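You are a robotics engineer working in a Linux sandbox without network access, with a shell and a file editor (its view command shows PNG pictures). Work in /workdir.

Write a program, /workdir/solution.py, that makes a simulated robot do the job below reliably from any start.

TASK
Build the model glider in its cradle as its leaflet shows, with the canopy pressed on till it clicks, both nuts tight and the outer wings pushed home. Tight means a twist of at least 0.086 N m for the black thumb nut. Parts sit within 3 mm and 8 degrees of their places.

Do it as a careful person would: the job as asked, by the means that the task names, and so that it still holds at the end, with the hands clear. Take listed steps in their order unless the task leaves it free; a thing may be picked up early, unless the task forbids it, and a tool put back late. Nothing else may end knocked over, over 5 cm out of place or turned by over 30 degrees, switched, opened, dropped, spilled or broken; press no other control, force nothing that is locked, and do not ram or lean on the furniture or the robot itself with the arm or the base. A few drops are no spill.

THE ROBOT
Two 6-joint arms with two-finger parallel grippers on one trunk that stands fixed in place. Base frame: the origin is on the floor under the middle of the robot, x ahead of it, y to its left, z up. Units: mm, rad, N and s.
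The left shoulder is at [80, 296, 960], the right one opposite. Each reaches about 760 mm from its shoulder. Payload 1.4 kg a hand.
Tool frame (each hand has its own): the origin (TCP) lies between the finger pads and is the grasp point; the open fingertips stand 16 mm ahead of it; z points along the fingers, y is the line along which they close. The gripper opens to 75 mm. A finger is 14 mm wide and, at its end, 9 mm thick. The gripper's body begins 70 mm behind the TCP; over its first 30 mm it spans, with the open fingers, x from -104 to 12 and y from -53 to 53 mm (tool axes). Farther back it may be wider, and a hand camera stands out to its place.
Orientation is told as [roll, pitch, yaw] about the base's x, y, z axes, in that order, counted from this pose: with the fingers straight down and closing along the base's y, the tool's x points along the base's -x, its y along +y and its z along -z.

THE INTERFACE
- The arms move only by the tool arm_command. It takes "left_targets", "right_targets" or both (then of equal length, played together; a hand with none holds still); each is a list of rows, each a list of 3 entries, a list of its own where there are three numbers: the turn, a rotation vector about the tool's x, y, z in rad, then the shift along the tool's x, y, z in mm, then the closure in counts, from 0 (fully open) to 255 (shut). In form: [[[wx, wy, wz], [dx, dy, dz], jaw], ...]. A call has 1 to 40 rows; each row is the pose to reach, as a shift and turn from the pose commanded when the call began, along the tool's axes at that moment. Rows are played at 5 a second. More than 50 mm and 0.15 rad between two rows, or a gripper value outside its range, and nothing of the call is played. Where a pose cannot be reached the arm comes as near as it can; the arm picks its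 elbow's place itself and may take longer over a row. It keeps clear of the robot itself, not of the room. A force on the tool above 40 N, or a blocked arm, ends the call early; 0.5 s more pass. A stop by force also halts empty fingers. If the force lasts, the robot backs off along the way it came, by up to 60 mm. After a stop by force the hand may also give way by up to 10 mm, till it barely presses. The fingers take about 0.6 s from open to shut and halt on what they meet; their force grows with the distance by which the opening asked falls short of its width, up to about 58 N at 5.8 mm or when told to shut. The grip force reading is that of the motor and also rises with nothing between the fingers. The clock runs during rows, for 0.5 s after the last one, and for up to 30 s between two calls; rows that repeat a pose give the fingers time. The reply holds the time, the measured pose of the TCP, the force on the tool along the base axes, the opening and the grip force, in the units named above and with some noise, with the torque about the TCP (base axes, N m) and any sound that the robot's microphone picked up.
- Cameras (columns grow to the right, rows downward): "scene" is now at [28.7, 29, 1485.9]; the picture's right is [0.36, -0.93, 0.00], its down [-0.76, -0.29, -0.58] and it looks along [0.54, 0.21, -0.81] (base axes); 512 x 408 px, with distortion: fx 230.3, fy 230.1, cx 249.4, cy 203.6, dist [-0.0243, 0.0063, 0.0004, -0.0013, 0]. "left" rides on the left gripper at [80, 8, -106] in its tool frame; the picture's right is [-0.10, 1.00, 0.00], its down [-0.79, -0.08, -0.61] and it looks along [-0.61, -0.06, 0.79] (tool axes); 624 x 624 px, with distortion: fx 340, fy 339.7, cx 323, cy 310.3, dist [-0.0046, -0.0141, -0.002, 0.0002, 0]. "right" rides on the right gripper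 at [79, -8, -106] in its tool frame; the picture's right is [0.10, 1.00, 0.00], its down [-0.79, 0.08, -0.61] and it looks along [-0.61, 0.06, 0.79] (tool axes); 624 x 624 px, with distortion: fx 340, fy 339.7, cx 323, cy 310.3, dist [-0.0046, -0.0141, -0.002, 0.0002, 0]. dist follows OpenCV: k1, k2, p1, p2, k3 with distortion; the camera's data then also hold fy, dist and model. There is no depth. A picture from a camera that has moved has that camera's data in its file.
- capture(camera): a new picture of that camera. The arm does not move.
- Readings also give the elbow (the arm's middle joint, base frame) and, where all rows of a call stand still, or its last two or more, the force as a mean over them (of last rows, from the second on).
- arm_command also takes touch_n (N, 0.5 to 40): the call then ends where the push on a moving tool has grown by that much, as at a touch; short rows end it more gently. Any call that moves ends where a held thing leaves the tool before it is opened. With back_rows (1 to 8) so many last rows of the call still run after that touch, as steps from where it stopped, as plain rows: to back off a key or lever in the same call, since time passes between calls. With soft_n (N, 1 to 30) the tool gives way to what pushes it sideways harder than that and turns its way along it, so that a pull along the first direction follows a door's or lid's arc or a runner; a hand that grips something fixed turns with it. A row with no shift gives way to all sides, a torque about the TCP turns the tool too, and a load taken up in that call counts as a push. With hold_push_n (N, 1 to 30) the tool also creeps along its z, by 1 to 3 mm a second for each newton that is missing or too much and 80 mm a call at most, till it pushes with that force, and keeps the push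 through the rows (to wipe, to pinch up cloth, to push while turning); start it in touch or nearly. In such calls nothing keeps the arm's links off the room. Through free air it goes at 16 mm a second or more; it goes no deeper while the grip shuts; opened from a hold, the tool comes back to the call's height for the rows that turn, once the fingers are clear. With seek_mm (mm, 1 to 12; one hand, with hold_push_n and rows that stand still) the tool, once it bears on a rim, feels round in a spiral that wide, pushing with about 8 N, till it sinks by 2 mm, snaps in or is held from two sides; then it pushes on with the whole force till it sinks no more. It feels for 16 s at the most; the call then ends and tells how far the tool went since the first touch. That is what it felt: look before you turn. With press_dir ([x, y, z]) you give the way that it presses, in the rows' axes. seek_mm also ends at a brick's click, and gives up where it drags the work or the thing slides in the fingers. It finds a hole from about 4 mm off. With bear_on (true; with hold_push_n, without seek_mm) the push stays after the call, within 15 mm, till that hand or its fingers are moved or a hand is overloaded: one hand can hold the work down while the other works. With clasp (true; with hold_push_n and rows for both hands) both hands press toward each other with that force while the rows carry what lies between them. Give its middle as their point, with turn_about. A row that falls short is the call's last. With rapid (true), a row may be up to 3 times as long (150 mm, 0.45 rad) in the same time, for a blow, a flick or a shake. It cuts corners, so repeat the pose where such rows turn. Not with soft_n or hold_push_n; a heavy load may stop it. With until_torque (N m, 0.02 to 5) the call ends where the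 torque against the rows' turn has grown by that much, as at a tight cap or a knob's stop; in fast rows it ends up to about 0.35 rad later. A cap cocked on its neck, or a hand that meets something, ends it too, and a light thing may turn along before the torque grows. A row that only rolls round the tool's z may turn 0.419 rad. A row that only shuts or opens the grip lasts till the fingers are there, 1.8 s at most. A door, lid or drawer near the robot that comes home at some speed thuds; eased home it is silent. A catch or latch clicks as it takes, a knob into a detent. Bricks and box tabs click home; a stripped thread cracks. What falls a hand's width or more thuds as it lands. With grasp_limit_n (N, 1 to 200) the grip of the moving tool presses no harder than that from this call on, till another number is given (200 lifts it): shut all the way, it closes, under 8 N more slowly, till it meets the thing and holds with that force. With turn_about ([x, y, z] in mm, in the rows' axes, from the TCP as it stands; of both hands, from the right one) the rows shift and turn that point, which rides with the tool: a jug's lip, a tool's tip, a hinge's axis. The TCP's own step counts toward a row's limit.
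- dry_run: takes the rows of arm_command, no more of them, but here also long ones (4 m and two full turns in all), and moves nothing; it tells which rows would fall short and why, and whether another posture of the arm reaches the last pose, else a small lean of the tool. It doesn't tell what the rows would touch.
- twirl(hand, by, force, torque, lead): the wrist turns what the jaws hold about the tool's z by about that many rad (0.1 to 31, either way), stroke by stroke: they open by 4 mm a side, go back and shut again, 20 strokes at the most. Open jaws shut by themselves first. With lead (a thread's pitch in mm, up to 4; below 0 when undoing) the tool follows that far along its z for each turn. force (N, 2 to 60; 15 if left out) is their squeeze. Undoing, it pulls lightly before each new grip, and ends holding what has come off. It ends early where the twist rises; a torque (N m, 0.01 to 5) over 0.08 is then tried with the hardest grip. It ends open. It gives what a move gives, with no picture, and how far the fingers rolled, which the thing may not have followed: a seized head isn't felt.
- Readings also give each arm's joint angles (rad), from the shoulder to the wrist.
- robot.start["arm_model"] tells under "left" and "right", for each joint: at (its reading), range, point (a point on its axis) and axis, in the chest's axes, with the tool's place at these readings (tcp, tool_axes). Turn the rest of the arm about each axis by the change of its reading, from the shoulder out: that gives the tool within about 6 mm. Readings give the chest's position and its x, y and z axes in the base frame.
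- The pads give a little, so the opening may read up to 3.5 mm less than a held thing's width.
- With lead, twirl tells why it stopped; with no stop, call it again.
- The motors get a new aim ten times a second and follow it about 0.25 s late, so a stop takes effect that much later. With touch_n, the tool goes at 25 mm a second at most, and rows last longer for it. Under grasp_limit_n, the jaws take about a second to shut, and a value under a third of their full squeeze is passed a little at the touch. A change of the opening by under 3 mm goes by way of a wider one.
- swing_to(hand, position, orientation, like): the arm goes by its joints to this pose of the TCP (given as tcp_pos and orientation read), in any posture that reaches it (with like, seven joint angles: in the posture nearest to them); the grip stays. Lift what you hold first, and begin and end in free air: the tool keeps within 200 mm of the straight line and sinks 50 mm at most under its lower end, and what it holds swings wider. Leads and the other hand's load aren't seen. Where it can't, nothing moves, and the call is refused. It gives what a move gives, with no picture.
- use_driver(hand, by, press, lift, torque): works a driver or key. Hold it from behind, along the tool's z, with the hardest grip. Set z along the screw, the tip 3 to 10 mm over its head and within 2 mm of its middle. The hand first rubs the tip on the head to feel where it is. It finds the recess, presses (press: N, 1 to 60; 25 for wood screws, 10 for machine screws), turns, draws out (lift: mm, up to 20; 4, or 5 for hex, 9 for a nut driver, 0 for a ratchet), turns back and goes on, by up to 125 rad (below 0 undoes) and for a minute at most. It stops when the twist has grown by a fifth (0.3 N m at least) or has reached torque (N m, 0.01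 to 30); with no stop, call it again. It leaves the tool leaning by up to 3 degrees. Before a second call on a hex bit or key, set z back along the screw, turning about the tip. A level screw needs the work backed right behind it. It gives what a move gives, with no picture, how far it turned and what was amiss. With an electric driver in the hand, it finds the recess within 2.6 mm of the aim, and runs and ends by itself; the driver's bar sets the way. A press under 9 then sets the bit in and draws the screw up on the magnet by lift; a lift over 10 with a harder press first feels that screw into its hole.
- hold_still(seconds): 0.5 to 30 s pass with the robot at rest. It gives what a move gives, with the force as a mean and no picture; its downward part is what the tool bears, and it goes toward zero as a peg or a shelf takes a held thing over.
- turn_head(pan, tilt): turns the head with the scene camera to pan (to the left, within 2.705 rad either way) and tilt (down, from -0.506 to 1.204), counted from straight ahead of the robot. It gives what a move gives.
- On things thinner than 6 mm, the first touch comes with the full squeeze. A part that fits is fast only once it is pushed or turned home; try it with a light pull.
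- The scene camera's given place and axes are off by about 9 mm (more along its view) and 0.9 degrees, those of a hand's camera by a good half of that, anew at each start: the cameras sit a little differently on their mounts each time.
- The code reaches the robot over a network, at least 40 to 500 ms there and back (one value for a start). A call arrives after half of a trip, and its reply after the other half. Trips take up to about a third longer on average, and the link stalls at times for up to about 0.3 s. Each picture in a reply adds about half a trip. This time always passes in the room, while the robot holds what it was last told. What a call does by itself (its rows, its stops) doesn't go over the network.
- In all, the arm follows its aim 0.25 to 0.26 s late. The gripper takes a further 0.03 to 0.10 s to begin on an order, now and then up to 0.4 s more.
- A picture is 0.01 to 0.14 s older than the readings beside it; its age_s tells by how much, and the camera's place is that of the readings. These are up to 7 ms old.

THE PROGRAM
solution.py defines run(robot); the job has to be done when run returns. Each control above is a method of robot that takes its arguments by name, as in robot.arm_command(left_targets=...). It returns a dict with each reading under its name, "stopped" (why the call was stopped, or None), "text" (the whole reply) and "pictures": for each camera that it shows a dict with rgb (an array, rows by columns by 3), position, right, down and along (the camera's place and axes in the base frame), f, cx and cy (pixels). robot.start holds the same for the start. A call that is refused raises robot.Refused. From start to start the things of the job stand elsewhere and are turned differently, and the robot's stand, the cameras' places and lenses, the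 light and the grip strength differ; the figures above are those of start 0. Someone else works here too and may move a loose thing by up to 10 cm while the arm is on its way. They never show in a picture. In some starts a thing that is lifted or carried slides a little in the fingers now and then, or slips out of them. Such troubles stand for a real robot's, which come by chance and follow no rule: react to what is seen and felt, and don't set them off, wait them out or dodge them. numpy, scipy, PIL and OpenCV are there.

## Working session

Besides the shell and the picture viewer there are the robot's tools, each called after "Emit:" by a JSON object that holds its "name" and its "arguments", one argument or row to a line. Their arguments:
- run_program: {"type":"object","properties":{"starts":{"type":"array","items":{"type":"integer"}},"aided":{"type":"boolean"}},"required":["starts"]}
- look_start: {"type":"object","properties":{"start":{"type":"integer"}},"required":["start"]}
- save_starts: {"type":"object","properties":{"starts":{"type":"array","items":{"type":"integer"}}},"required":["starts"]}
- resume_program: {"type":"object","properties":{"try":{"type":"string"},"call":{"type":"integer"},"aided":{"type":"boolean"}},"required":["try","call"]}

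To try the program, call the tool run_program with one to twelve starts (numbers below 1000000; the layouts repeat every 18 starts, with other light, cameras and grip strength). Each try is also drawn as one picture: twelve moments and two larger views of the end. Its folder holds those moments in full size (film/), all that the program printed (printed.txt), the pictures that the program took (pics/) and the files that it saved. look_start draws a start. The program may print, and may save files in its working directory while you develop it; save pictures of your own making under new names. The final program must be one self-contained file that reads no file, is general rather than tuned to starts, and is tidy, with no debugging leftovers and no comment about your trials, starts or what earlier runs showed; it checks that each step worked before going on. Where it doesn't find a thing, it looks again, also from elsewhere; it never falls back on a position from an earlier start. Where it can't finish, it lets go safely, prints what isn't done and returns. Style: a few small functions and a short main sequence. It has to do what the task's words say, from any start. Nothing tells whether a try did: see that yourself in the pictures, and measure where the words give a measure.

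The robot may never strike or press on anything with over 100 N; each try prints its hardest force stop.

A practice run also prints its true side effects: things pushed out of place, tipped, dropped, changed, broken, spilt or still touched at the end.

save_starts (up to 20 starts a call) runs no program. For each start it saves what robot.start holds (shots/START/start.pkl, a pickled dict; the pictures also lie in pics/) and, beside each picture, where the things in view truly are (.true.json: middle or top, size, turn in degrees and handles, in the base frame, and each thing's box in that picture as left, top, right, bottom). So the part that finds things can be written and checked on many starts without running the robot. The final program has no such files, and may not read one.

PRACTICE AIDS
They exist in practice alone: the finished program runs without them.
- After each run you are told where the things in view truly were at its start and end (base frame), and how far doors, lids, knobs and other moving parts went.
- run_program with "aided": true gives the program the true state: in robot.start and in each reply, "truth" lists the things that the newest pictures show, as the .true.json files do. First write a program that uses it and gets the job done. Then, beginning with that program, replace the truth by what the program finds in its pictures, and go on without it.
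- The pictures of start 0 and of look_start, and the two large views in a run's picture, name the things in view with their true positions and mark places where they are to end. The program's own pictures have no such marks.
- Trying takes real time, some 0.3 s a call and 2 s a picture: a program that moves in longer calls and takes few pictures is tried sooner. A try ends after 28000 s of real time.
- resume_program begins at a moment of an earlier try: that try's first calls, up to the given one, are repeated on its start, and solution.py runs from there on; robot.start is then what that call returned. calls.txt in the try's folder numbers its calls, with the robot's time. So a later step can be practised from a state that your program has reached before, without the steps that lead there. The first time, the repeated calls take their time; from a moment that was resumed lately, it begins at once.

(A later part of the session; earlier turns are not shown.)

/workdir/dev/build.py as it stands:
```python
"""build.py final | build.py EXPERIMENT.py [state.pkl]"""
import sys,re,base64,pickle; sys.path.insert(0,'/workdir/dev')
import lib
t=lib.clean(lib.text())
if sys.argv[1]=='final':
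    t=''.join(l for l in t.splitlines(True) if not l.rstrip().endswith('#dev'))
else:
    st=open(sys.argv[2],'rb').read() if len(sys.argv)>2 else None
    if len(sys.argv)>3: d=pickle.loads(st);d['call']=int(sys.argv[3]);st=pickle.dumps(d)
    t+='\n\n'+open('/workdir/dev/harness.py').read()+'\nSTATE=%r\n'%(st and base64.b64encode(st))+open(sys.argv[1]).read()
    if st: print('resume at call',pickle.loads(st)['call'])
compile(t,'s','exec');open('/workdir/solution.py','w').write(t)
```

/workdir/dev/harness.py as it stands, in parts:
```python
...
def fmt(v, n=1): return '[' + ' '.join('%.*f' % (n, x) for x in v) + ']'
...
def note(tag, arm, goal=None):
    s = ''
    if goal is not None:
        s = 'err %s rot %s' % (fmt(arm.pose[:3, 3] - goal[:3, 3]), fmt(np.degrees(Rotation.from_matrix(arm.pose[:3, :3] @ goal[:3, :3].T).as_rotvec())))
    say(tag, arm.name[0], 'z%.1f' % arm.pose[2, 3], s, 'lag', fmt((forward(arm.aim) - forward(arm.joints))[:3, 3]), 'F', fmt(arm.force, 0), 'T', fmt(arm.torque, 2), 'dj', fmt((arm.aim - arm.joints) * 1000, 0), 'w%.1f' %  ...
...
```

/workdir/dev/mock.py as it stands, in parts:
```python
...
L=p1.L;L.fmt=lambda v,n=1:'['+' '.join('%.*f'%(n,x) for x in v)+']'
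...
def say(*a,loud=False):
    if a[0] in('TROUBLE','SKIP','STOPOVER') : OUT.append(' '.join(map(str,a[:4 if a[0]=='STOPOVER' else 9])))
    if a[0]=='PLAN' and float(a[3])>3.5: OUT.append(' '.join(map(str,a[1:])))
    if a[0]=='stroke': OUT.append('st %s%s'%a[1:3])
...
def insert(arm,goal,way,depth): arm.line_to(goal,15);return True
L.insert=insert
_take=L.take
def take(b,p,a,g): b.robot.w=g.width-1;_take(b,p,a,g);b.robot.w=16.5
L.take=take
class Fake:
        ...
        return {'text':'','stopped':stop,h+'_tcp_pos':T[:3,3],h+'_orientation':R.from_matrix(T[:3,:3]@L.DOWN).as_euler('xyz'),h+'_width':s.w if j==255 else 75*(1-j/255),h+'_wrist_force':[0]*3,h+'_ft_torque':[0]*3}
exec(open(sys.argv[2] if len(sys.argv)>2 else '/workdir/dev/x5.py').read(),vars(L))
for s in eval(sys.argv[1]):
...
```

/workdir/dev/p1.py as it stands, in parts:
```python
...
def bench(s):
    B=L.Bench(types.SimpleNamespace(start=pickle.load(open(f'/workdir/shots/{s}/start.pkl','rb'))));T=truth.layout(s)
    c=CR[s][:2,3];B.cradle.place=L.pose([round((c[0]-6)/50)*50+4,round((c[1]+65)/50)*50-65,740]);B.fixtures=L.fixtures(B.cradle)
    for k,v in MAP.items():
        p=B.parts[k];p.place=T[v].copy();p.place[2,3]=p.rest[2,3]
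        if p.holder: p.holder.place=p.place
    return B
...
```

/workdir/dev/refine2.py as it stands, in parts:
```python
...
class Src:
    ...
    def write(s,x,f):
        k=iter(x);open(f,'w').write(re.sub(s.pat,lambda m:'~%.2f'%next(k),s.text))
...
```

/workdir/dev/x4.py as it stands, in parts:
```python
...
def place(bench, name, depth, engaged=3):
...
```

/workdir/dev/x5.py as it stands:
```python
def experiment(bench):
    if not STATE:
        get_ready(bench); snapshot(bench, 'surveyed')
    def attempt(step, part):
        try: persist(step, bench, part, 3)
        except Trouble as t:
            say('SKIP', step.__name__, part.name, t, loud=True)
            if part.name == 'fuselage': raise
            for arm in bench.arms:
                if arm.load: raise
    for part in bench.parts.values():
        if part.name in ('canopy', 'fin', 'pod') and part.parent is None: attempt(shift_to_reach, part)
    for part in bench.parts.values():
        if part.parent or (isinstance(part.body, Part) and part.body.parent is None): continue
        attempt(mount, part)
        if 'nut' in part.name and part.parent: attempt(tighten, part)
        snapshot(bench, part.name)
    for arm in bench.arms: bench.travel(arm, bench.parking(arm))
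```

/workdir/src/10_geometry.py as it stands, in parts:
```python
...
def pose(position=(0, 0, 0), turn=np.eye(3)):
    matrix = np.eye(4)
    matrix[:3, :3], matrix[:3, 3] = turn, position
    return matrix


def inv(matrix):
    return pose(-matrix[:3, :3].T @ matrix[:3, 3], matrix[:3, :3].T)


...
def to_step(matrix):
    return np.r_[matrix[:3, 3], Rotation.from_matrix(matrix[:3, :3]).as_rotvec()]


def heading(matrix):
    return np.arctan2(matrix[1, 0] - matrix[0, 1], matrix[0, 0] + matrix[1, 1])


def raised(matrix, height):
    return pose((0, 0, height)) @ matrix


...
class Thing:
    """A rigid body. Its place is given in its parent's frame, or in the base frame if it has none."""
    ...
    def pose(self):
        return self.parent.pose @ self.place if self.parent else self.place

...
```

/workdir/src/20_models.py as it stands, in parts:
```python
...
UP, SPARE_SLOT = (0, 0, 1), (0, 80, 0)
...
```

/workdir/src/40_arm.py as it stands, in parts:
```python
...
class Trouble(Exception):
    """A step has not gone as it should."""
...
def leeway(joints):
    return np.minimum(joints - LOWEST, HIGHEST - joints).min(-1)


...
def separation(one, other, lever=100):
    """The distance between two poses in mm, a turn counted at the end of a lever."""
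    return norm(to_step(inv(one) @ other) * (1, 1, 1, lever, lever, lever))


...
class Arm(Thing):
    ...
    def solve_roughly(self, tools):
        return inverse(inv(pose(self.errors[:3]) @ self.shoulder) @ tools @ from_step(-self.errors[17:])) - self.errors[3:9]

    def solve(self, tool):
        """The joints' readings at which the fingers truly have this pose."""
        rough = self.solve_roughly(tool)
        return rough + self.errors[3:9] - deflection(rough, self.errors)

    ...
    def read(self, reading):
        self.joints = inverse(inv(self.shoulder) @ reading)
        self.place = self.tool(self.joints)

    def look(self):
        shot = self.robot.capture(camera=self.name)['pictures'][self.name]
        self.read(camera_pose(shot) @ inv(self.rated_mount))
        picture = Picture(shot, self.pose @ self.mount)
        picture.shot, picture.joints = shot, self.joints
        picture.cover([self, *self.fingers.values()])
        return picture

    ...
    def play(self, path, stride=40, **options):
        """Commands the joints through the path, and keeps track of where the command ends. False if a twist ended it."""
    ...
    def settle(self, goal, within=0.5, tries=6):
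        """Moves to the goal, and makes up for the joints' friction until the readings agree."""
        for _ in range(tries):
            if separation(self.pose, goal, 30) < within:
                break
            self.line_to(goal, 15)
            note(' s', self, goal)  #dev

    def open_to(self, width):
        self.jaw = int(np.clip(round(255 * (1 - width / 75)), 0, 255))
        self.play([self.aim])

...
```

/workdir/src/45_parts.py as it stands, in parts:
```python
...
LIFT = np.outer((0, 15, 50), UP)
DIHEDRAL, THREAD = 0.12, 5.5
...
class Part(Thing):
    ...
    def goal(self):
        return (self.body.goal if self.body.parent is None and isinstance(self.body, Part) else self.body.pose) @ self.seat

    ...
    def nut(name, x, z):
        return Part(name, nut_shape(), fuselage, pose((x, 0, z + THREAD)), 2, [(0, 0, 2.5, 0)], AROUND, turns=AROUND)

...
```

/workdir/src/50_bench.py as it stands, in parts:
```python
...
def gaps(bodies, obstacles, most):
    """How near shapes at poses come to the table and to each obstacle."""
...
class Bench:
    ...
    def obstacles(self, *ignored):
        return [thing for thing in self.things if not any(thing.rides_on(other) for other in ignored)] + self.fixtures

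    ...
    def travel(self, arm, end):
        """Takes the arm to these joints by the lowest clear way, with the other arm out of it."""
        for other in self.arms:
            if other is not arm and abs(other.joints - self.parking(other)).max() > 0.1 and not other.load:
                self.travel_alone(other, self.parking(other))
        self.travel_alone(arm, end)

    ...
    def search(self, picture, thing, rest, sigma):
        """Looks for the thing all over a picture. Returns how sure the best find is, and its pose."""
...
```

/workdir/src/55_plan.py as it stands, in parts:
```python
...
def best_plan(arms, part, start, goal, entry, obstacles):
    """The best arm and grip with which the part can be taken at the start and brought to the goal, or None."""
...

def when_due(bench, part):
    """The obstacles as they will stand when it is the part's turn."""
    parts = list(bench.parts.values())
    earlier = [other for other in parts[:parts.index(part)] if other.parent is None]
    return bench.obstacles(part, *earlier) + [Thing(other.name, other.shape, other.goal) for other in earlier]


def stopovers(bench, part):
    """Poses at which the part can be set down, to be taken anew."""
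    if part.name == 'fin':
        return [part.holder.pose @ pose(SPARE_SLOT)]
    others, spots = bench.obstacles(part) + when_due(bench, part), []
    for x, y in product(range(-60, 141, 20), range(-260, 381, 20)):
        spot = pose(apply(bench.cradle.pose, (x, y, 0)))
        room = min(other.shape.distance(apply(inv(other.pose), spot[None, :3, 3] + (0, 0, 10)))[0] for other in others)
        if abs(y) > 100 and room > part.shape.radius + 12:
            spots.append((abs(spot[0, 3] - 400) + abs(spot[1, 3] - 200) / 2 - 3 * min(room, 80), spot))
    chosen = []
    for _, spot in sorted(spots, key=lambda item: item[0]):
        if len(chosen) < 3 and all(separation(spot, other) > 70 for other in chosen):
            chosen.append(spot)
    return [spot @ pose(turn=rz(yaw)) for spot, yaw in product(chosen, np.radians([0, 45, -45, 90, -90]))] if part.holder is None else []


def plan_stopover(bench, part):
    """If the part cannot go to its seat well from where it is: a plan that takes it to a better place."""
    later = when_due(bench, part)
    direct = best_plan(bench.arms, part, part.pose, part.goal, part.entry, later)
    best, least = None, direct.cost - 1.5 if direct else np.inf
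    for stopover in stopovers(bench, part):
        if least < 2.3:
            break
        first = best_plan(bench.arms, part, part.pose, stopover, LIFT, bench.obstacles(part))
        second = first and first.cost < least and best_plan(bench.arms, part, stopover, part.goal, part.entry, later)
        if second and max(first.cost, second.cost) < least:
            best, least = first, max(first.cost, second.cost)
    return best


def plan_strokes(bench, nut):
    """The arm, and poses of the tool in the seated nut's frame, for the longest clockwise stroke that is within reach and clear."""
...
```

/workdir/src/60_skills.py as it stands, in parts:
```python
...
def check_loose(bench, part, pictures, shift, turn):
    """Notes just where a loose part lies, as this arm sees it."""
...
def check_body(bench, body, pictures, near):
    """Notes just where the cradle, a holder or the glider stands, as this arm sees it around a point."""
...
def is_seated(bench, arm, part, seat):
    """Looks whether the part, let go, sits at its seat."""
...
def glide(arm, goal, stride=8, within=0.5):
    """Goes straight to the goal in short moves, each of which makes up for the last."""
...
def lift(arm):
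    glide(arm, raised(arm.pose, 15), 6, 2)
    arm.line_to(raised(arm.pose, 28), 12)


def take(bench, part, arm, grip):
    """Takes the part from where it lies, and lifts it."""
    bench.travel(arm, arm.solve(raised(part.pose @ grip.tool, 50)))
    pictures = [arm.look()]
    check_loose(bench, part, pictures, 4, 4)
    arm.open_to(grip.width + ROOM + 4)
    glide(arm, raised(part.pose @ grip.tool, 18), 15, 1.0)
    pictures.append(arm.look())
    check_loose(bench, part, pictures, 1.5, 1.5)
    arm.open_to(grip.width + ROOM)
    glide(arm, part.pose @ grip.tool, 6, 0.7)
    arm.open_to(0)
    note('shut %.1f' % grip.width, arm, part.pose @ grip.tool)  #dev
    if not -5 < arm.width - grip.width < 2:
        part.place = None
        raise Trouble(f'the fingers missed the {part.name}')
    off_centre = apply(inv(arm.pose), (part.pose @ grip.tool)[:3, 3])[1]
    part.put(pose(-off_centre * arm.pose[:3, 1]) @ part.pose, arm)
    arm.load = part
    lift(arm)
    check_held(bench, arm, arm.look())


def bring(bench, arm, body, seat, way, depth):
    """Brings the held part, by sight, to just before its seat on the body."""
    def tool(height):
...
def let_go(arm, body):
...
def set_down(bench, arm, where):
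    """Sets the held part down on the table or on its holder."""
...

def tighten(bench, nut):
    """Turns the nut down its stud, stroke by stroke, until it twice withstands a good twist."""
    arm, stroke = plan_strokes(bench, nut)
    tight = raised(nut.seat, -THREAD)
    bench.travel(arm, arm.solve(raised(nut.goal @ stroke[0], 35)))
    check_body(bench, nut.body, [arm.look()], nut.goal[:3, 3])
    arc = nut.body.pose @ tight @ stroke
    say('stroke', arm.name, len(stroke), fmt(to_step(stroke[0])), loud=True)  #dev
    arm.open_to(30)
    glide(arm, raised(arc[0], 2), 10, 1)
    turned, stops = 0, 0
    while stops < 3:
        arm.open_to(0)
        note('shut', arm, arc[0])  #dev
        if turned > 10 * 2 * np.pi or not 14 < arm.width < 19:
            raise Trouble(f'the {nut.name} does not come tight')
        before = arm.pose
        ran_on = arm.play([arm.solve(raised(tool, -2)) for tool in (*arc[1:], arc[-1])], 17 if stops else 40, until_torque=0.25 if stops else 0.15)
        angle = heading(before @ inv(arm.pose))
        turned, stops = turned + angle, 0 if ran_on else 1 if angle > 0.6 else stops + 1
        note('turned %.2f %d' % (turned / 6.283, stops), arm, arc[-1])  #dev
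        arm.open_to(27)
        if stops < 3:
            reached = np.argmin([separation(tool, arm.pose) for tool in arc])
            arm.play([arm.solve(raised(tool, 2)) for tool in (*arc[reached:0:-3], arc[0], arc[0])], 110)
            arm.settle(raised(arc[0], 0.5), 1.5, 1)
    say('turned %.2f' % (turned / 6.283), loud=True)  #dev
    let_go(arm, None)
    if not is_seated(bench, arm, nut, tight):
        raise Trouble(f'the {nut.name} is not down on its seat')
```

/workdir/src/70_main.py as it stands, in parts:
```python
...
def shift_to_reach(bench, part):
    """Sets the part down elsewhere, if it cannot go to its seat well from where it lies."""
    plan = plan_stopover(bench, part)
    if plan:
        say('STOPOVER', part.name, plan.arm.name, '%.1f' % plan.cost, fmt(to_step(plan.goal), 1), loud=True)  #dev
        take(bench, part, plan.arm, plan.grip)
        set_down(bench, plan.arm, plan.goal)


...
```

```bash
cd /workdir && cat > dev/ed.py <<'E'
def sub(f,a,b,n=1):
    f='/workdir/'+f;t=open(f).read(); assert a in t,(f,a); open(f,'w').write(t.replace(a,b,n))
def fn(f,name,new):
    """replace a top-level function, or a method if the new text is indented"""
    import re
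    f='/workdir/'+f;t=open(f).read();ind='    ' if new.startswith('    ') else ''
    m=re.search(r'^%sdef %s\(.*?(?=\n+%s\S|\n+\S|\Z)'%(ind,name,ind),t,re.S|re.M);assert m,name
    open(f,'w').write(t[:m.start()]+new.rstrip('\n')+t[m.end():]+('' if t[m.end():] else '\n'))
E
python3 - <<'E'
import sys;sys.path.insert(0,'dev')
from ed import *
f='src/55_plan.py'
fn(f,'when_due','''def when_due(bench, part):
    """The obstacles as they will stand when it is the part's turn."""
    parts, fin = list(bench.parts.values()), bench.parts['fin']
    earlier = [other for other in parts[:parts.index(part)] if other.parent is None]
    spare = [Thing('fin', fin.shape, fin.holder.pose @ pose(SPARE_SLOT))] if parts.index(part) < parts.index(fin) else []
    return bench.obstacles(part, *earlier) + spare + [Thing(other.name, other.shape, other.goal) for other in earlier]
''')
sub(f,'''        return [part.holder.pose @ pose(SPARE_SLOT)]
''','''        nudged = [pose((x, y, 0)) @ part.holder.pose for x, y in ((0, 22), (-24, 24), (-34, 0))]
        return [part.holder.pose @ pose(SPARE_SLOT)] + [
            where for where in nudged if gaps([(part.holder.shape, where)], bench.obstacles(part, part.holder), 5)[1:].min() > 2]
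''')
sub(f," if part.holder is None else []","")
fn(f,'plan_stopover','''def plan_stopover(bench, part):
    """If the part cannot go to its seat well from where it is: a plan that takes it to a better place."""
    later = when_due(bench, part)
    direct = best_plan(bench.arms, part, part.pose, part.goal, part.entry, later)
    if direct and (direct.cost < 4.5 or part.holder):
        return None
    best, least = None, direct.cost - 1 if direct else np.inf
    for stopover in stopovers(bench, part):
        first = best_plan(bench.arms, part, part.pose, stopover, LIFT, bench.obstacles(part))
        second = first and first.cost < least and best_plan(bench.arms, part, stopover, part.goal, part.entry, later)
        if second and max(first.cost, second.cost) < least:
            best, least = first, max(first.cost, second.cost)
        if least < 2.7 + 0.3 * stopovers_tried:
            break
    return best
'''.replace('for stopover in stopovers(bench, part)','for tried, stopover in enumerate(stopovers(bench, part))').replace('0.3 * stopovers_tried','0.2 * tried'))
f='src/60_skills.py'
sub(f,'''def take(bench, part, arm, grip):
    """Takes the part from where it lies, and lifts it."""''','''def grasp(bench, part, arm, grip):
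    """Shuts the fingers on the part where it lies."""''')
sub(f,'''    arm.load = part
    lift(arm)
''','''    arm.load = part


def take(bench, part, arm, grip):
    grasp(bench, part, arm, grip)
    lift(arm)
''')
sub(f,'''def tighten(bench, nut):''','''def nudge(bench, part, arm, grip, goal):
    """Slides a holder a little way, by the part that stands in it."""
    shift = pose((goal - part.pose)[:3, 3])
    grasp(bench, part, arm, grip)
    glide(arm, shift @ arm.pose, 6, 1.5)
    let_go(arm, None)
    part.holder.place = part.pose
    check_loose(bench, part, [arm.look()], 2, 3)


def swing(arm, arc, end):
    """Turns the open hand round a nut, to that pose of the arc."""
    start = np.argmin([separation(tool, arm.pose) for tool in arc])
    arm.play([arm.solve(raised(arc[k], 2)) for k in (*range(start, end, 3 if end > start else -3), end, end)], 110)
    arm.settle(raised(arc[end], 0.5), 1.5, 1)


def tighten(bench, nut):''')
fn(f,'tighten','''def tighten(bench, nut):
    """Turns the nut down its stud, stroke by stroke, until it has thrice withstood a good twist."""
    arm, stroke = plan_strokes(bench, nut)
    tight = raised(nut.seat, -THREAD)
    easiest = leeway(arm.solve_roughly(raised(nut.goal @ stroke, 40))).argmax()
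    bench.travel(arm, arm.solve(raised(nut.goal @ stroke[easiest], 35)))
    check_body(bench, nut.body, [arm.look()], nut.goal[:3, 3])
    arc = nut.body.pose @ tight @ stroke
    say('stroke', arm.name, len(stroke), fmt(to_step(stroke[0])), loud=True)  #dev
    arm.open_to(28)
    glide(arm, raised(arc[easiest], 2), 10, 1)
    turned, stops = 0, 0
    while stops < 3:
        swing(arm, arc, 0)
        arm.open_to(0)
        note('shut', arm, arc[0])  #dev
        if turned > 10 * 2 * np.pi or not 14 < arm.width < 19:
            raise Trouble(f'the {nut.name} does not come tight')
        before, path = arm.pose, [arm.solve(raised(tool, -2)) for tool in (*arc[1:], arc[-1])]
        ran_on = arm.play(path, 17, until_torque=0.25) if stops else arm.play(path, until_torque=0.15)
        angle = heading(before @ inv(arm.pose))
        turned, stops = turned + angle, 0 if ran_on else 1 if angle > 0.6 else stops + 1
        note('turned %.2f %d' % (turned / 6.283, stops), arm, arc[-1])  #dev
        arm.open_to(27)
    say('turned %.2f' % (turned / 6.283), loud=True)  #dev
    swing(arm, arc, easiest)
    let_go(arm, None)
    if not is_seated(bench, arm, nut, tight):
        raise Trouble(f'the {nut.name} is not down on its seat')
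''')
f='src/70_main.py'
sub(f,'''        take(bench, part, plan.arm, plan.grip)
        set_down(bench, plan.arm, plan.goal)
''','''    if plan and part.name == 'fin' and separation(plan.goal, part.pose) < 40:
        nudge(bench, part, plan.arm, plan.grip, plan.goal)
    elif plan:
        take(bench, part, plan.arm, plan.grip)
        set_down(bench, plan.arm, plan.goal)
''')
sub(f,'''    if plan:
        say('STOPOVER', part.name, plan.arm.name, '%.1f' % plan.cost, fmt(to_step(plan.goal), 1), loud=True)  #dev''','''    if plan: say('STOPOVER', part.name, plan.arm.name, '%.1f' % plan.cost, fmt(to_step(plan.goal), 1), loud=True)  #dev''')
sub('dev/x5.py',"""    for part in bench.parts.values():
        if part.name in ('canopy', 'fin', 'pod') and part.parent is None: attempt(shift_to_reach, part)""","""    for name in ('battery', 'weight', 'canopy', 'wing nut', 'tail nut', 'pod', 'fin'):
        if bench.parts[name].parent is None: attempt(shift_to_reach, bench.parts[name])""")
sub('dev/mock.py',"""_take=L.take
def take(b,p,a,g): b.robot.w=g.width-1;_take(b,p,a,g);b.robot.w=16.5
L.take=take""","""_take=L.grasp
def take(b,p,a,g): b.robot.w=g.width-1;_take(b,p,a,g);b.robot.w=16.5
L.grasp=take""")
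E
export OMP_NUM_THREADS=1; (python3 dev/mock.py "range(0,18,2)" > /tmp/pa.txt 2>&1 & python3 dev/mock.py "range(1,18,2)" > /tmp/pb.txt 2>&1; wait); cat /tmp/pa.txt /tmp/pb.txt | sort -n
```

```text
0 34s 446 calls STOPOVER pod left 1.1 | STOPOVER fin left 1.4 | tailplane left 6.4 [2 61 11 -4 -35 -91] | st left24 | st left17
1 39s 483 calls STOPOVER canopy left 2.2 | STOPOVER pod left 1.0 | STOPOVER fin left 1.4 | tailplane left 7.0 [2 62 11 -8 -39 -92] | st left24 | st left14
2 38s 433 calls STOPOVER fin left 1.6 | tailplane right 6.5 [2 -60 11 31 0 -84] | st right24 | st right13
3 39s 428 calls STOPOVER fin left 1.3 | tailplane right 7.4 [2 -64 10 20 -50 91] | st left24 | st left11
4 52s 450 calls STOPOVER pod left 1.8 | STOPOVER fin left 1.2 | tailplane right 3.8 [3 -64 10 28 -43 88] | st left24 | st left20
5 51s 442 calls STOPOVER canopy left 2.7 | STOPOVER fin left 1.1 | st left24 | st left22
6 43s 446 calls STOPOVER canopy left 2.4 | STOPOVER pod left 3.0 | tailplane left 5.3 [3 61 10 -8 -31 -91] | st left24 | st left24
7 42s 454 calls STOPOVER pod left 1.4 | STOPOVER fin left 1.2 | tailplane right 7.4 [2 -64 10 20 -50 91] | st left24 | st left11
8 36s 400 calls tailplane right 8.1 [2 -64 10 20 -50 91] | st left24 | st left11
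9 39s 425 calls STOPOVER fin left 1.3 | st right24 | st right17
10 43s 447 calls STOPOVER canopy left 3.1 | STOPOVER pod left 1.3 | st left24 | st left24
11 41s 450 calls STOPOVER pod left 1.0 | STOPOVER fin left 1.3 | st right24 | st right17
12 39s 480 calls STOPOVER canopy left 2.6 | STOPOVER pod left 1.1 | STOPOVER fin left 1.7 | tailplane right 7.2 [2 -60 11 31 0 -84] | st right24 | st right13
13 44s 451 calls STOPOVER pod left 1.1 | STOPOVER fin left 1.4 | tailplane right 5.9 [1 -44 12 19 -4 -87] | st right24 | st right17
14 44s 393 calls st right24 | st right23
15 45s 442 calls STOPOVER canopy left 2.2 | st right24 | TROUBLE tail nut no clear way for the left arm | TROUBLE tail nut no clear way for the left arm | TROUBLE tail nut no clear way for the left arm | SKIP mount tail nut gave up on the tail nut
16 51s 449 calls STOPOVER tail nut left 2.1 | STOPOVER fin left 1.3 | st right24 | st right22
17 37s 405 calls tailplane right 6.5 [2 -60 11 31 0 -84] | st right24 | st right13
```

```bash
cd /workdir && python3 dev/build.py dev/x5.py
```

```text
(no output)
```

Emit:
{"name": "run_program", "arguments": {
  "starts": [14,3,0,12,5,9]
}}

```text
start 14: the program ran to its end; ended at 1411 s after 943 calls; force stops 0; side effects: none; picture: runs/018_start14/film.png
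truly, at the start (base frame, mm): white fuselage middle [434.0, -367.0, 783.0], turned -85.0 degrees; brass nose weight middle [412.0, -18.0, 752.0], turned 35.0 degrees; yellow flight battery middle [278.0, 230.0, 752.0], turned 5.0 degrees; white wing centre middle [380.0, -193.0, 763.0], turned -105.0 degrees; orange tailplane middle [464.0, -216.0, 761.0], turned -105.0 degrees; grey motor pod middle [410.0, 271.0, 769.0], turned 176.0 degrees; blue fin middle [496.0, 38.0, 782.0], turned -84.0 degrees; red outer wing middle [257.0, -231.0, 763.0], turned -86.0 degrees; green outer wing middle [263.0, 89.0, 763.0], turned -81.0 degrees; blue canopy middle [359.0, 57.0, 751.0], turned -16.0 degrees; black thumb nut middle [357.0, 161.0, 745.0], turned -165.0 degrees; black thumb nut middle [546.0, 84.0, 745.0], turned 158.0 degrees; red wing's holder middle [257.0, -219.0, 749.0], turned -86.0 degrees; tailplane holder middle [423.0, -205.0, 749.0], turned -105.0 degrees; wing jig middle [339.0, 530.0, 763.0], turned -90.0 degrees; fuselage holder middle [440.0, -367.0, 756.0], turned -85.0 degrees
truly, at the end (base frame, mm): white fuselage middle [418.0, -70.0, 797.0], turned -90.0 degrees; brass nose weight middle [291.0, -70.0, 798.0], turned -48.0 degrees; yellow flight battery middle [325.0, -70.0, 798.0], turned 90.0 degrees; white wing centre middle [389.0, -70.0, 821.0], turned -90.0 degrees; orange tailplane middle [542.0, -70.0, 805.0], turned -89.0 degrees; grey motor pod middle [438.0, -71.0, 831.0], turned -90.0 degrees; blue fin middle [490.0, 37.0, 782.0], turned -87.0 degrees; red outer wing middle [390.0, -200.0, 829.0], turned -90.0 degrees; green outer wing middle [388.0, 59.0, 829.0], turned -89.0 degrees; blue canopy middle [359.0, 57.0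, 751.0], turned -16.0 degrees; black thumb nut middle [380.0, -70.0, 831.0], turned -177.0 degrees; black thumb nut middle [478.0, -162.0, 749.0], turned -87.0 degrees; wing jig middle [339.0, 530.0, 763.0], turned -90.0 degrees; brass joiner tube middle [477.0, 530.0, 762.0], turned -90.0 degrees; spruce spar middle [500.0, 530.0, 761.0], turned -90.0 degrees; fuselage holder middle [440.0, -367.0, 756.0], turned -85.0 degrees
943 END t=1399 cpu=226

start 3: the program ran to its end; ended at 116 s after 40 calls; force stops 0; side effects: none; picture: runs/018_start3/film.png
truly, at the start (base frame, mm): white fuselage middle [564.0, -285.0, 783.0], turned -85.0 degrees; brass nose weight middle [570.0, 287.0, 752.0], turned -75.0 degrees; yellow flight battery middle [556.0, 383.0, 752.0], turned 107.0 degrees; white wing centre middle [519.0, -110.0, 763.0], turned -117.0 degrees; orange tailplane middle [597.0, -149.0, 761.0], turned -117.0 degrees; grey motor pod middle [463.0, 328.0, 769.0], turned -110.0 degrees; blue fin middle [578.0, 112.0, 782.0], turned -60.0 degrees; red outer wing middle [396.0, -117.0, 763.0], turned -105.0 degrees; green outer wing middle [385.0, 185.0, 763.0], turned -113.0 degrees; blue canopy middle [384.0, 375.0, 751.0], turned 171.0 degrees; black thumb nut middle [670.0, 345.0, 745.0], turned -67.0 degrees; black thumb nut middle [618.0, 270.0, 745.0], turned -47.0 degrees; red wing's holder middle [399.0, -105.0, 749.0], turned -105.0 degrees; wing jig middle [439.0, 630.0, 763.0], turned -90.0 degrees; tailplane holder middle [559.0, -130.0, 749.0], turned -117.0 degrees; green wing's holder middle [380.0, 174.0, 749.0], turned -113.0 degrees
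truly, at the end (base frame, mm): white fuselage middle [564.0, -285.0, 783.0], turned -85.0 degrees; brass nose weight middle [570.0, 287.0, 752.0], turned -75.0 degrees; yellow flight battery middle [556.0, 383.0, 752.0], turned 107.0 degrees; white wing centre middle [519.0, -110.0, 763.0], turned -117.0 degrees; orange tailplane middle [597.0, -149.0, 761.0], turned -117.0 degrees; grey motor pod middle [463.0, 328.0, 769.0], turned -110.0 degrees; blue fin middle [578.0, 112.0, 782.0], turned -60.0 degrees; red outer wing middle [396.0, -117.0, 763.0], turned -105.0 degrees; green outer wing middle [385.0, 185.0, 763.0], turned -113.0 degrees; blue canopy middle [384.0, 375.0, 751.0], turned 171.0 degrees; black thumb nut middle [670.0, 345.0, 745.0], turned -67.0 degrees; black thumb nut middle [618.0, 270.0, 745.0], turned -47.0 degrees; red wing's holder middle [399.0, -105.0, 749.0], turned -105.0 degrees; tailplane holder middle [559.0, -130.0, 749.0], turned -117.0 degrees; fin holder middle [551.0, 142.0, 750.0], turned -60.0 degrees; green wing's holder middle [380.0, 174.0, 749.0], turned -113.0 degrees
40 Traceback (most recent call last):
  File "solution.py", line 1454, in run
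    experiment(restore(robot, pickle.loads(base64.b64decode(STATE))) if STATE else Bench(robot))
    ~~~~~~~~~~^^^^^^^^^^^^^^^^^^^^^^^^^^^^^^^^^^^^^^^^^^^^^^^^^^^^^^^^^^^^^^^^^^^^^^^^^^^^^^^^^^
  File "solution.py", line 1464, in experiment
    get_ready(bench); snapshot(bench, 'surveyed')
    ~~~~~~~~~^^^^^^^
  File "solution.py", line 1396, in get_ready
    bench.calibrate(arm)
    ~~~~~~~~~~~~~~~^^^^^
  File "solution.py", line 942, in calibrate
    raise Trouble(f'the {arm.name} camera does not make out the cradle')
<run_path>.Trouble: the right camera does not make out the cradle

40 END t=133 cpu=36

start 0: the program ran to its end; ended at 897 s after 504 calls; force stops 0; side effects: glider fin is still touched; picture: runs/018_start0/film.png
truly, at the start (base frame, mm): white fuselage middle [506.0, -175.0, 783.0], turned -95.0 degrees; brass nose weight middle [495.0, 285.0, 752.0], turned -49.0 degrees; yellow flight battery middle [510.0, 197.0, 752.0], turned 170.0 degrees; white wing centre middle [520.0, -14.0, 763.0], turned -93.0 degrees; orange tailplane middle [607.0, -18.0, 761.0], turned -93.0 degrees; grey motor pod middle [452.0, 191.0, 769.0], turned 91.0 degrees; blue fin middle [640.0, 196.0, 782.0], turned -75.0 degrees; red outer wing middle [388.0, -23.0, 763.0], turned -91.0 degrees; green outer wing middle [377.0, 286.0, 763.0], turned -92.0 degrees; blue canopy middle [401.0, 446.0, 751.0], turned 16.0 degrees; black thumb nut middle [469.0, 450.0, 745.0], turned 14.0 degrees; black thumb nut middle [508.0, 415.0, 745.0], turned -89.0 degrees; green wing's holder middle [377.0, 274.0, 749.0], turned -92.0 degrees; red wing's holder middle [388.0, -11.0, 749.0], turned -91.0 degrees; fin holder middle [621.0, 233.0, 750.0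], turned -75.0 degrees; fuselage holder middle [512.0, -175.0, 756.0], turned -95.0 degrees
truly, at the end (base frame, mm): white fuselage middle [506.0, -175.0, 783.0], turned -95.0 degrees; yellow flight battery middle [510.0, 197.0, 752.0], turned 170.0 degrees; white wing centre middle [520.0, -14.0, 763.0], turned -93.0 degrees; orange tailplane middle [607.0, -18.0, 761.0], turned -93.0 degrees; blue fin middle [648.0, 194.0, 829.0], turned -77.0 degrees; red outer wing middle [388.0, -23.0, 763.0], turned -91.0 degrees; green outer wing middle [377.0, 286.0, 763.0], turned -92.0 degrees; fin holder middle [621.0, 232.0, 750.0], turned -76.0 degrees; glider leaflet middle [784.0, 190.0, 873.0], turned -90.0 degrees; tailplane holder middle [565.0, -16.0, 749.0], turned -93.0 degrees; green wing's holder middle [377.0, 274.0, 749.0], turned -92.0 degrees; red wing's holder middle [388.0, -11.0, 749.0], turned -91.0 degrees; fuselage holder middle [512.0, -175.0, 756.0], turned -95.0 degrees
504 END t=848 cpu=145

start 12: the program ran to its end; ended at 573 s after 388 calls; force stops 0; side effects: none; picture: runs/018_start12/film.png
truly, at the start (base frame, mm): white fuselage middle [622.0, -354.0, 783.0], turned -88.0 degrees; brass nose weight middle [522.0, 228.0, 752.0], turned 11.0 degrees; yellow flight battery middle [358.0, 183.0, 752.0], turned -174.0 degrees; white wing centre middle [492.0, -166.0, 763.0], turned -102.0 degrees; orange tailplane middle [577.0, -184.0, 761.0], turned -102.0 degrees; grey motor pod middle [523.0, 96.0, 769.0], turned 123.0 degrees; blue fin middle [632.0, 28.0, 782.0], turned -88.0 degrees; red outer wing middle [385.0, -252.0, 763.0], turned -94.0 degrees; green outer wing middle [404.0, 50.0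, 763.0], turned -93.0 degrees; blue canopy middle [440.0, 225.0, 751.0], turned 16.0 degrees; black thumb nut middle [531.0, 170.0, 745.0], turned 13.0 degrees; black thumb nut middle [587.0, 223.0, 745.0], turned -62.0 degrees; red wing's holder middle [385.0, -240.0, 749.0], turned -94.0 degrees; wing jig middle [439.0, 530.0, 763.0], turned -90.0 degrees; tailplane holder middle [536.0, -176.0, 749.0], turned -102.0 degrees; green wing's holder middle [403.0, 38.0, 749.0], turned -93.0 degrees
truly, at the end (base frame, mm): white fuselage middle [620.0, -358.0, 783.0], turned -88.0 degrees; brass nose weight middle [522.0, 228.0, 752.0], turned 11.0 degrees; yellow flight battery middle [358.0, 183.0, 752.0], turned -174.0 degrees; white wing centre middle [492.0, -166.0, 763.0], turned -102.0 degrees; orange tailplane middle [577.0, -184.0, 761.0], turned -102.0 degrees; grey motor pod middle [520.0, 156.0, 769.0], turned 1.0 degrees; blue fin middle [632.0, 28.0, 782.0], turned -88.0 degrees; red outer wing middle [385.0, -252.0, 763.0], turned -94.0 degrees; green outer wing middle [404.0, 50.0, 763.0], turned -93.0 degrees; blue canopy middle [440.0, 225.0, 751.0], turned 16.0 degrees; black thumb nut middle [399.0, 190.0, 745.0], turned 14.0 degrees; black thumb nut middle [587.0, 223.0, 745.0], turned -62.0 degrees; fuselage holder middle [628.0, -355.0, 756.0], turned -88.0 degrees; tailplane holder middle [536.0, -176.0, 749.0], turned -102.0 degrees; red wing's holder middle [385.0, -240.0, 749.0], turned -94.0 degrees; wing jig middle [439.0, 530.0, 763.0], turned -90.0 degrees
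388 Traceback (most recent call last):
  File "solution.py", line 1454, in run
    experiment(restore(robot, pickle.loads(base64.b64decode(STATE))) if STATE else Bench(robot))
    ~~~~~~~~~~^^^^^^^^^^^^^^^^^^^^^^^^^^^^^^^^^^^^^^^^^^^^^^^^^^^^^^^^^^^^^^^^^^^^^^^^^^^^^^^^^^
  File "solution.py", line 1476, in experiment
    attempt(mount, part)
    ~~~~~~~^^^^^^^^^^^^^
  File "solution.py", line 1466, in attempt
    try: persist(step, bench, part, 3)
         ~~~~~~~^^^^^^^^^^^^^^^^^^^^^^
  File "solution.py", line 1388, in persist
    raise Trouble(f'gave up on the {part.name}')
<run_path>.Trouble: gave up on the fuselage

388 END t=616 cpu=112

start 5: the program ran to its end; ended at 847 s after 576 calls; force stops 0; side effects: glider centre is still touched; picture: runs/018_start5/film.png
truly, at the start (base frame, mm): white fuselage middle [490.0, -227.0, 783.0], turned -96.0 degrees; brass nose weight middle [348.0, 143.0, 752.0], turned 5.0 degrees; yellow flight battery middle [425.0, 400.0, 752.0], turned 14.0 degrees; white wing centre middle [454.0, -93.0, 763.0], turned -56.0 degrees; orange tailplane middle [527.0, -45.0, 761.0], turned -56.0 degrees; grey motor pod middle [481.0, 202.0, 769.0], turned -57.0 degrees; blue fin middle [571.0, 156.0, 782.0], turned -92.0 degrees; red outer wing middle [301.0, -63.0, 763.0], turned -94.0 degrees; green outer wing middle [376.0, 262.0, 763.0], turned -87.0 degrees; blue canopy middle [557.0, 455.0, 751.0], turned 113.0 degrees; black thumb nut middle [589.0, 389.0, 745.0], turned 4.0 degrees; black thumb nut middle [513.0, 348.0, 745.0], turned -96.0 degrees; red wing's holder middle [302.0, -51.0, 749.0], turned -94.0 degrees; green wing's holder middle [377.0, 250.0, 749.0], turned -87.0 degrees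; tailplane holder middle [492.0, -68.0, 749.0], turned -56.0 degrees; fin holder middle [564.0, 197.0, 750.0], turned -92.0 degrees
truly, at the end (base frame, mm): white fuselage middle [468.0, 80.0, 798.0], turned -90.0 degrees; brass nose weight middle [348.0, 143.0, 752.0], turned 5.0 degrees; yellow flight battery middle [376.0, 79.0, 798.0], turned -90.0 degrees; white wing centre middle [439.0, 79.0, 827.0], turned -95.0 degrees; orange tailplane middle [610.0, 79.0, 811.0], turned -89.0 degrees; grey motor pod middle [481.0, 202.0, 769.0], turned -57.0 degrees; blue fin middle [571.0, 156.0, 782.0], turned -92.0 degrees; red outer wing middle [301.0, -63.0, 763.0], turned -94.0 degrees; green outer wing middle [376.0, 262.0, 763.0], turned -87.0 degrees; blue canopy middle [560.0, 453.0, 751.0], turned 114.0 degrees; black thumb nut middle [589.0, 389.0, 745.0], turned 4.0 degrees; black thumb nut middle [513.0, 348.0, 745.0], turned -96.0 degrees; green wing's holder middle [377.0, 250.0, 749.0], turned -87.0 degrees; fin holder middle [564.0, 197.0, 750.0], turned -92.0 degrees; tailplane holder middle [492.0, -68.0, 749.0], turned -56.0 degrees; red wing's holder middle [302.0, -51.0, 749.0], turned -94.0 degrees
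576 END t=830 cpu=156

start 9: the program ran to its end; ended at 491 s after 316 calls; force stops 0; side effects: glider fin is still touched; picture: runs/018_start9/film.png
truly, at the start (base frame, mm): white fuselage middle [433.0, -316.0, 783.0], turned -90.0 degrees; brass nose weight middle [403.0, 164.0, 752.0], turned 33.0 degrees; yellow flight battery middle [501.0, 342.0, 752.0], turned 93.0 degrees; white wing centre middle [468.0, -125.0, 763.0], turned -123.0 degrees; orange tailplane middle [541.0, -173.0, 761.0], turned -123.0 degrees; grey motor pod middle [471.0, 113.0, 769.0], turned -136.0 degrees; blue fin middle [571.0, 53.0, 782.0], turned -96.0 degrees; red outer wing middle [329.0, -185.0, 763.0], turned -104.0 degrees; green outer wing middle [330.0, 137.0, 763.0], turned -90.0 degrees; blue canopy middle [381.0, 315.0, 751.0], turned 13.0 degrees; black thumb nut middle [399.0, 224.0, 745.0], turned 129.0 degrees; black thumb nut middle [439.0, 210.0, 745.0], turned -55.0 degrees; red wing's holder middle [332.0, -173.0, 749.0], turned -104.0 degrees; wing jig middle [389.0, 580.0, 763.0], turned -90.0 degrees; fuselage holder middle [440.0, -316.0, 756.0], turned -90.0 degrees; tailplane holder middle [506.0, -150.0, 749.0], turned -123.0 degrees
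truly, at the end (base frame, mm): white fuselage middle [433.0, -316.0, 783.0], turned -90.0 degrees; brass nose weight middle [403.0, 164.0, 752.0], turned 33.0 degrees; white wing centre middle [468.0, -125.0, 763.0], turned -123.0 degrees; orange tailplane middle [541.0, -173.0, 761.0], turned -123.0 degrees; grey motor pod middle [471.0, 113.0, 769.0], turned -136.0 degrees; blue fin middle [569.0, 45.0, 842.0], turned -94.0 degrees; red outer wing middle [329.0, -185.0, 763.0], turned -104.0 degrees; green outer wing middle [330.0, 137.0, 763.0], turned -90.0 degrees; black thumb nut middle [399.0, 224.0, 745.0], turned 129.0 degrees; black thumb nut middle [439.0, 210.0, 745.0], turned -55.0 degrees; fin holder middle [566.0, 94.0, 750.0], turned -97.0 degrees; glider leaflet middle [728.0, 64.0, 873.0], turned -88.0 degrees; tailplane holder middle [506.0, -150.0, 749.0], turned -123.0 degrees; green wing's holder middle [330.0, 125.0, 749.0], turned -90.0 degrees; red wing's holder middle [332.0, -173.0, 749.0], turned -104.0 degrees; fuselage holder middle [440.0, -316.0, 756.0], turned -90.0 degrees
316 END t=547 cpu=112
```

```bash
cd /workdir; for s in 14 0 12 5 9; do echo "== $s"; grep -h '!!\|heard' runs/018_start$s/notes.txt | sed 's/ !!//; s/  >> arm_command None//' | cut -c1-130; done
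```

```text
== 14
98 SEATED? fuselage True [-0.1 -0.3 0.1 -0.5 0.1 0.1]
151 SEATED? battery True [0.4 -0.3 0.6 0.1 1.1 -0.2]
206 SEATED? weight True [-0.3 0.3 0.9 -0.2 -0.2 0.0]
206 TROUBLE canopy neither arm can bring the canopy to its seat
208 TROUBLE canopy neither arm can bring the canopy to its seat
210 TROUBLE canopy neither arm can bring the canopy to its seat
212 SKIP mount canopy gave up on the canopy
270 SEATED? tailplane True [0.2 0.4 -0.2 -0.1 0.0 -0.4]
313 MISSED wing centre 16.7
358 SEATED? wing centre True [0.0 0.3 -0.5 0.1 -0.4 0.1]
415 SEATED? wing nut True [-0.3 -0.0 -0.9 0.1 0.3 -0.1]
418 stroke right 24 [0.1 -1.0 19.0 -2.3 2.0 0.1]
519 turned 6.13
529 SEATED? wing nut True [0.4 -0.2 -0.6 -0.1 0.1 -0.0]
549 TROUBLE tail nut the right arm is held up
614 SEATED? tail nut False [0.0 -0.0 0.0 0.0 0.0 0.0]
616 stroke right 24 [-0.9 -5.4 19.4 -1.7 2.1 0.5]
625 TROUBLE tail nut the tail nut does not come tight
636 stroke right 24 [-0.9 -5.4 19.4 -1.7 2.1 0.5]
646 TROUBLE tail nut the tail nut does not come tight
657 stroke right 24 [-0.9 -5.4 19.4 -1.7 2.1 0.5]
666 TROUBLE tail nut the tail nut does not come tight
675 SKIP tighten tail nut gave up on the tail nut
678 TROUBLE fin the fin is not where it was
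696 TROUBLE fin the fin is not where it was
714 TROUBLE fin the fin is not where it was
716 SKIP mount fin gave up on the fin
775 SEATED? pod True [-0.0 -0.1 -1.3 0.1 0.4 0.7]
837 TROUBLE green wing the fuselage is not where it was
841 TROUBLE green wing the green wing is not where it was
891 TROUBLE green wing not found: green wing
893 SKIP mount green wing gave up on the green wing
940 SEATED? red wing True [-0.3 0.0 -0.1 0.6 0.7 0.7]
943 END t=1399 cpu=226
== 0
49 STOPOVER pod left 1.1 [495.2 359.5 740.0 0.0 0.0 1.6]
60 TROUBLE pod the pod is not where it was
84 STOPOVER pod left 1.1 [495.2 359.5 740.0 0.0 0.0 1.6]
140 TROUBLE pod the pod is not where it was
191 TROUBLE pod not found: pod
193 SKIP shift_to_reach pod gave up on the pod
193 STOPOVER fin left 1.5 [645.9 281.8 759.9 -0.0 0.0 0.2]
201 TROUBLE fin the fin is not where it was
216 STOPOVER fin left 1.5 [642.5 278.1 759.9 -0.0 0.0 0.2]
269 MISSED fin 11.4
302 MISSED fin 11.2
329 MISSED fin 11.7
367 MISSED fin 11.0
374 TROUBLE fin the fin does not go in
401 MISSED fin 10.9
436 MISSED fin 11.4
462 MISSED fin 10.4
493 MISSED fin 11.4
504 SKIP shift_to_reach fin the fin does not go in

504 END t=848 cpu=145
== 12
53 STOPOVER tail nut left 2.1 [402.7 197.4 740.0 0.0 0.0 -1.3]
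110 STOPOVER pod left 1.3 [522.5 156.8 740.0 0.0 0.0 1.6]
218 MISSED fuselage 1.7
234 TROUBLE fuselage the cradle is not where it was
293 TROUBLE fuselage the cradle is not where it was
355 TROUBLE fuselage the cradle is not where it was
388 SKIP mount fuselage gave up on the fuselage

388 END t=616 cpu=112
== 5
49 STOPOVER canopy left 2.4 [552.7 269.9 740.0 0.0 0.0 1.6]
62 TROUBLE canopy the canopy is not where it was
77 STOPOVER canopy left 2.3 [552.7 269.9 740.0 0.0 0.0 1.6]
120 TROUBLE canopy the left arm is held up
213 SEATED? fuselage True [-0.0 -0.2 0.1 -0.2 -0.0 0.1]
227 TROUBLE battery the battery is not where it was
297 MISSED battery 13.1
330 MISSED battery 12.2
373 SEATED? battery True [-0.3 0.2 0.4 -0.1 -0.4 -0.1]
386 TROUBLE weight the weight is not where it was
421 TROUBLE weight the weight is not where it was
454 TROUBLE weight the weight is not where it was
463 SKIP mount weight gave up on the weight
463 TROUBLE canopy neither arm can bring the canopy to its seat
465 TROUBLE canopy neither arm can bring the canopy to its seat
467 TROUBLE canopy neither arm can bring the canopy to its seat
469 SKIP mount canopy gave up on the canopy
540 SEATED? tailplane False [-0.0 -0.0 0.0 0.0 -0.0 -0.0]
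575 TROUBLE wing centre the left arm was stopped: stopped in row 4 (left hand): the held thing left the tool; the commanded pose i
576 SKIP mount wing centre the left arm was stopped: stopped in row 1 (left hand): the held thing left the tool; the commanded pos

576 END t=830 cpu=156
== 9
52 STOPOVER fin left 1.3 [564.5 130.4 759.6 0.0 0.0 -0.1]
93 MISSED fin 14.4
123 MISSED fin 14.2
151 MISSED fin 13.4
173 MISSED fin 12.7
179 TROUBLE fin the fin does not go in
206 MISSED fin 12.3
235 MISSED fin 12.3
272 MISSED fin 10.9
309 MISSED fin 11.8
316 SKIP shift_to_reach fin the fin does not go in

316 END t=547 cpu=112
```

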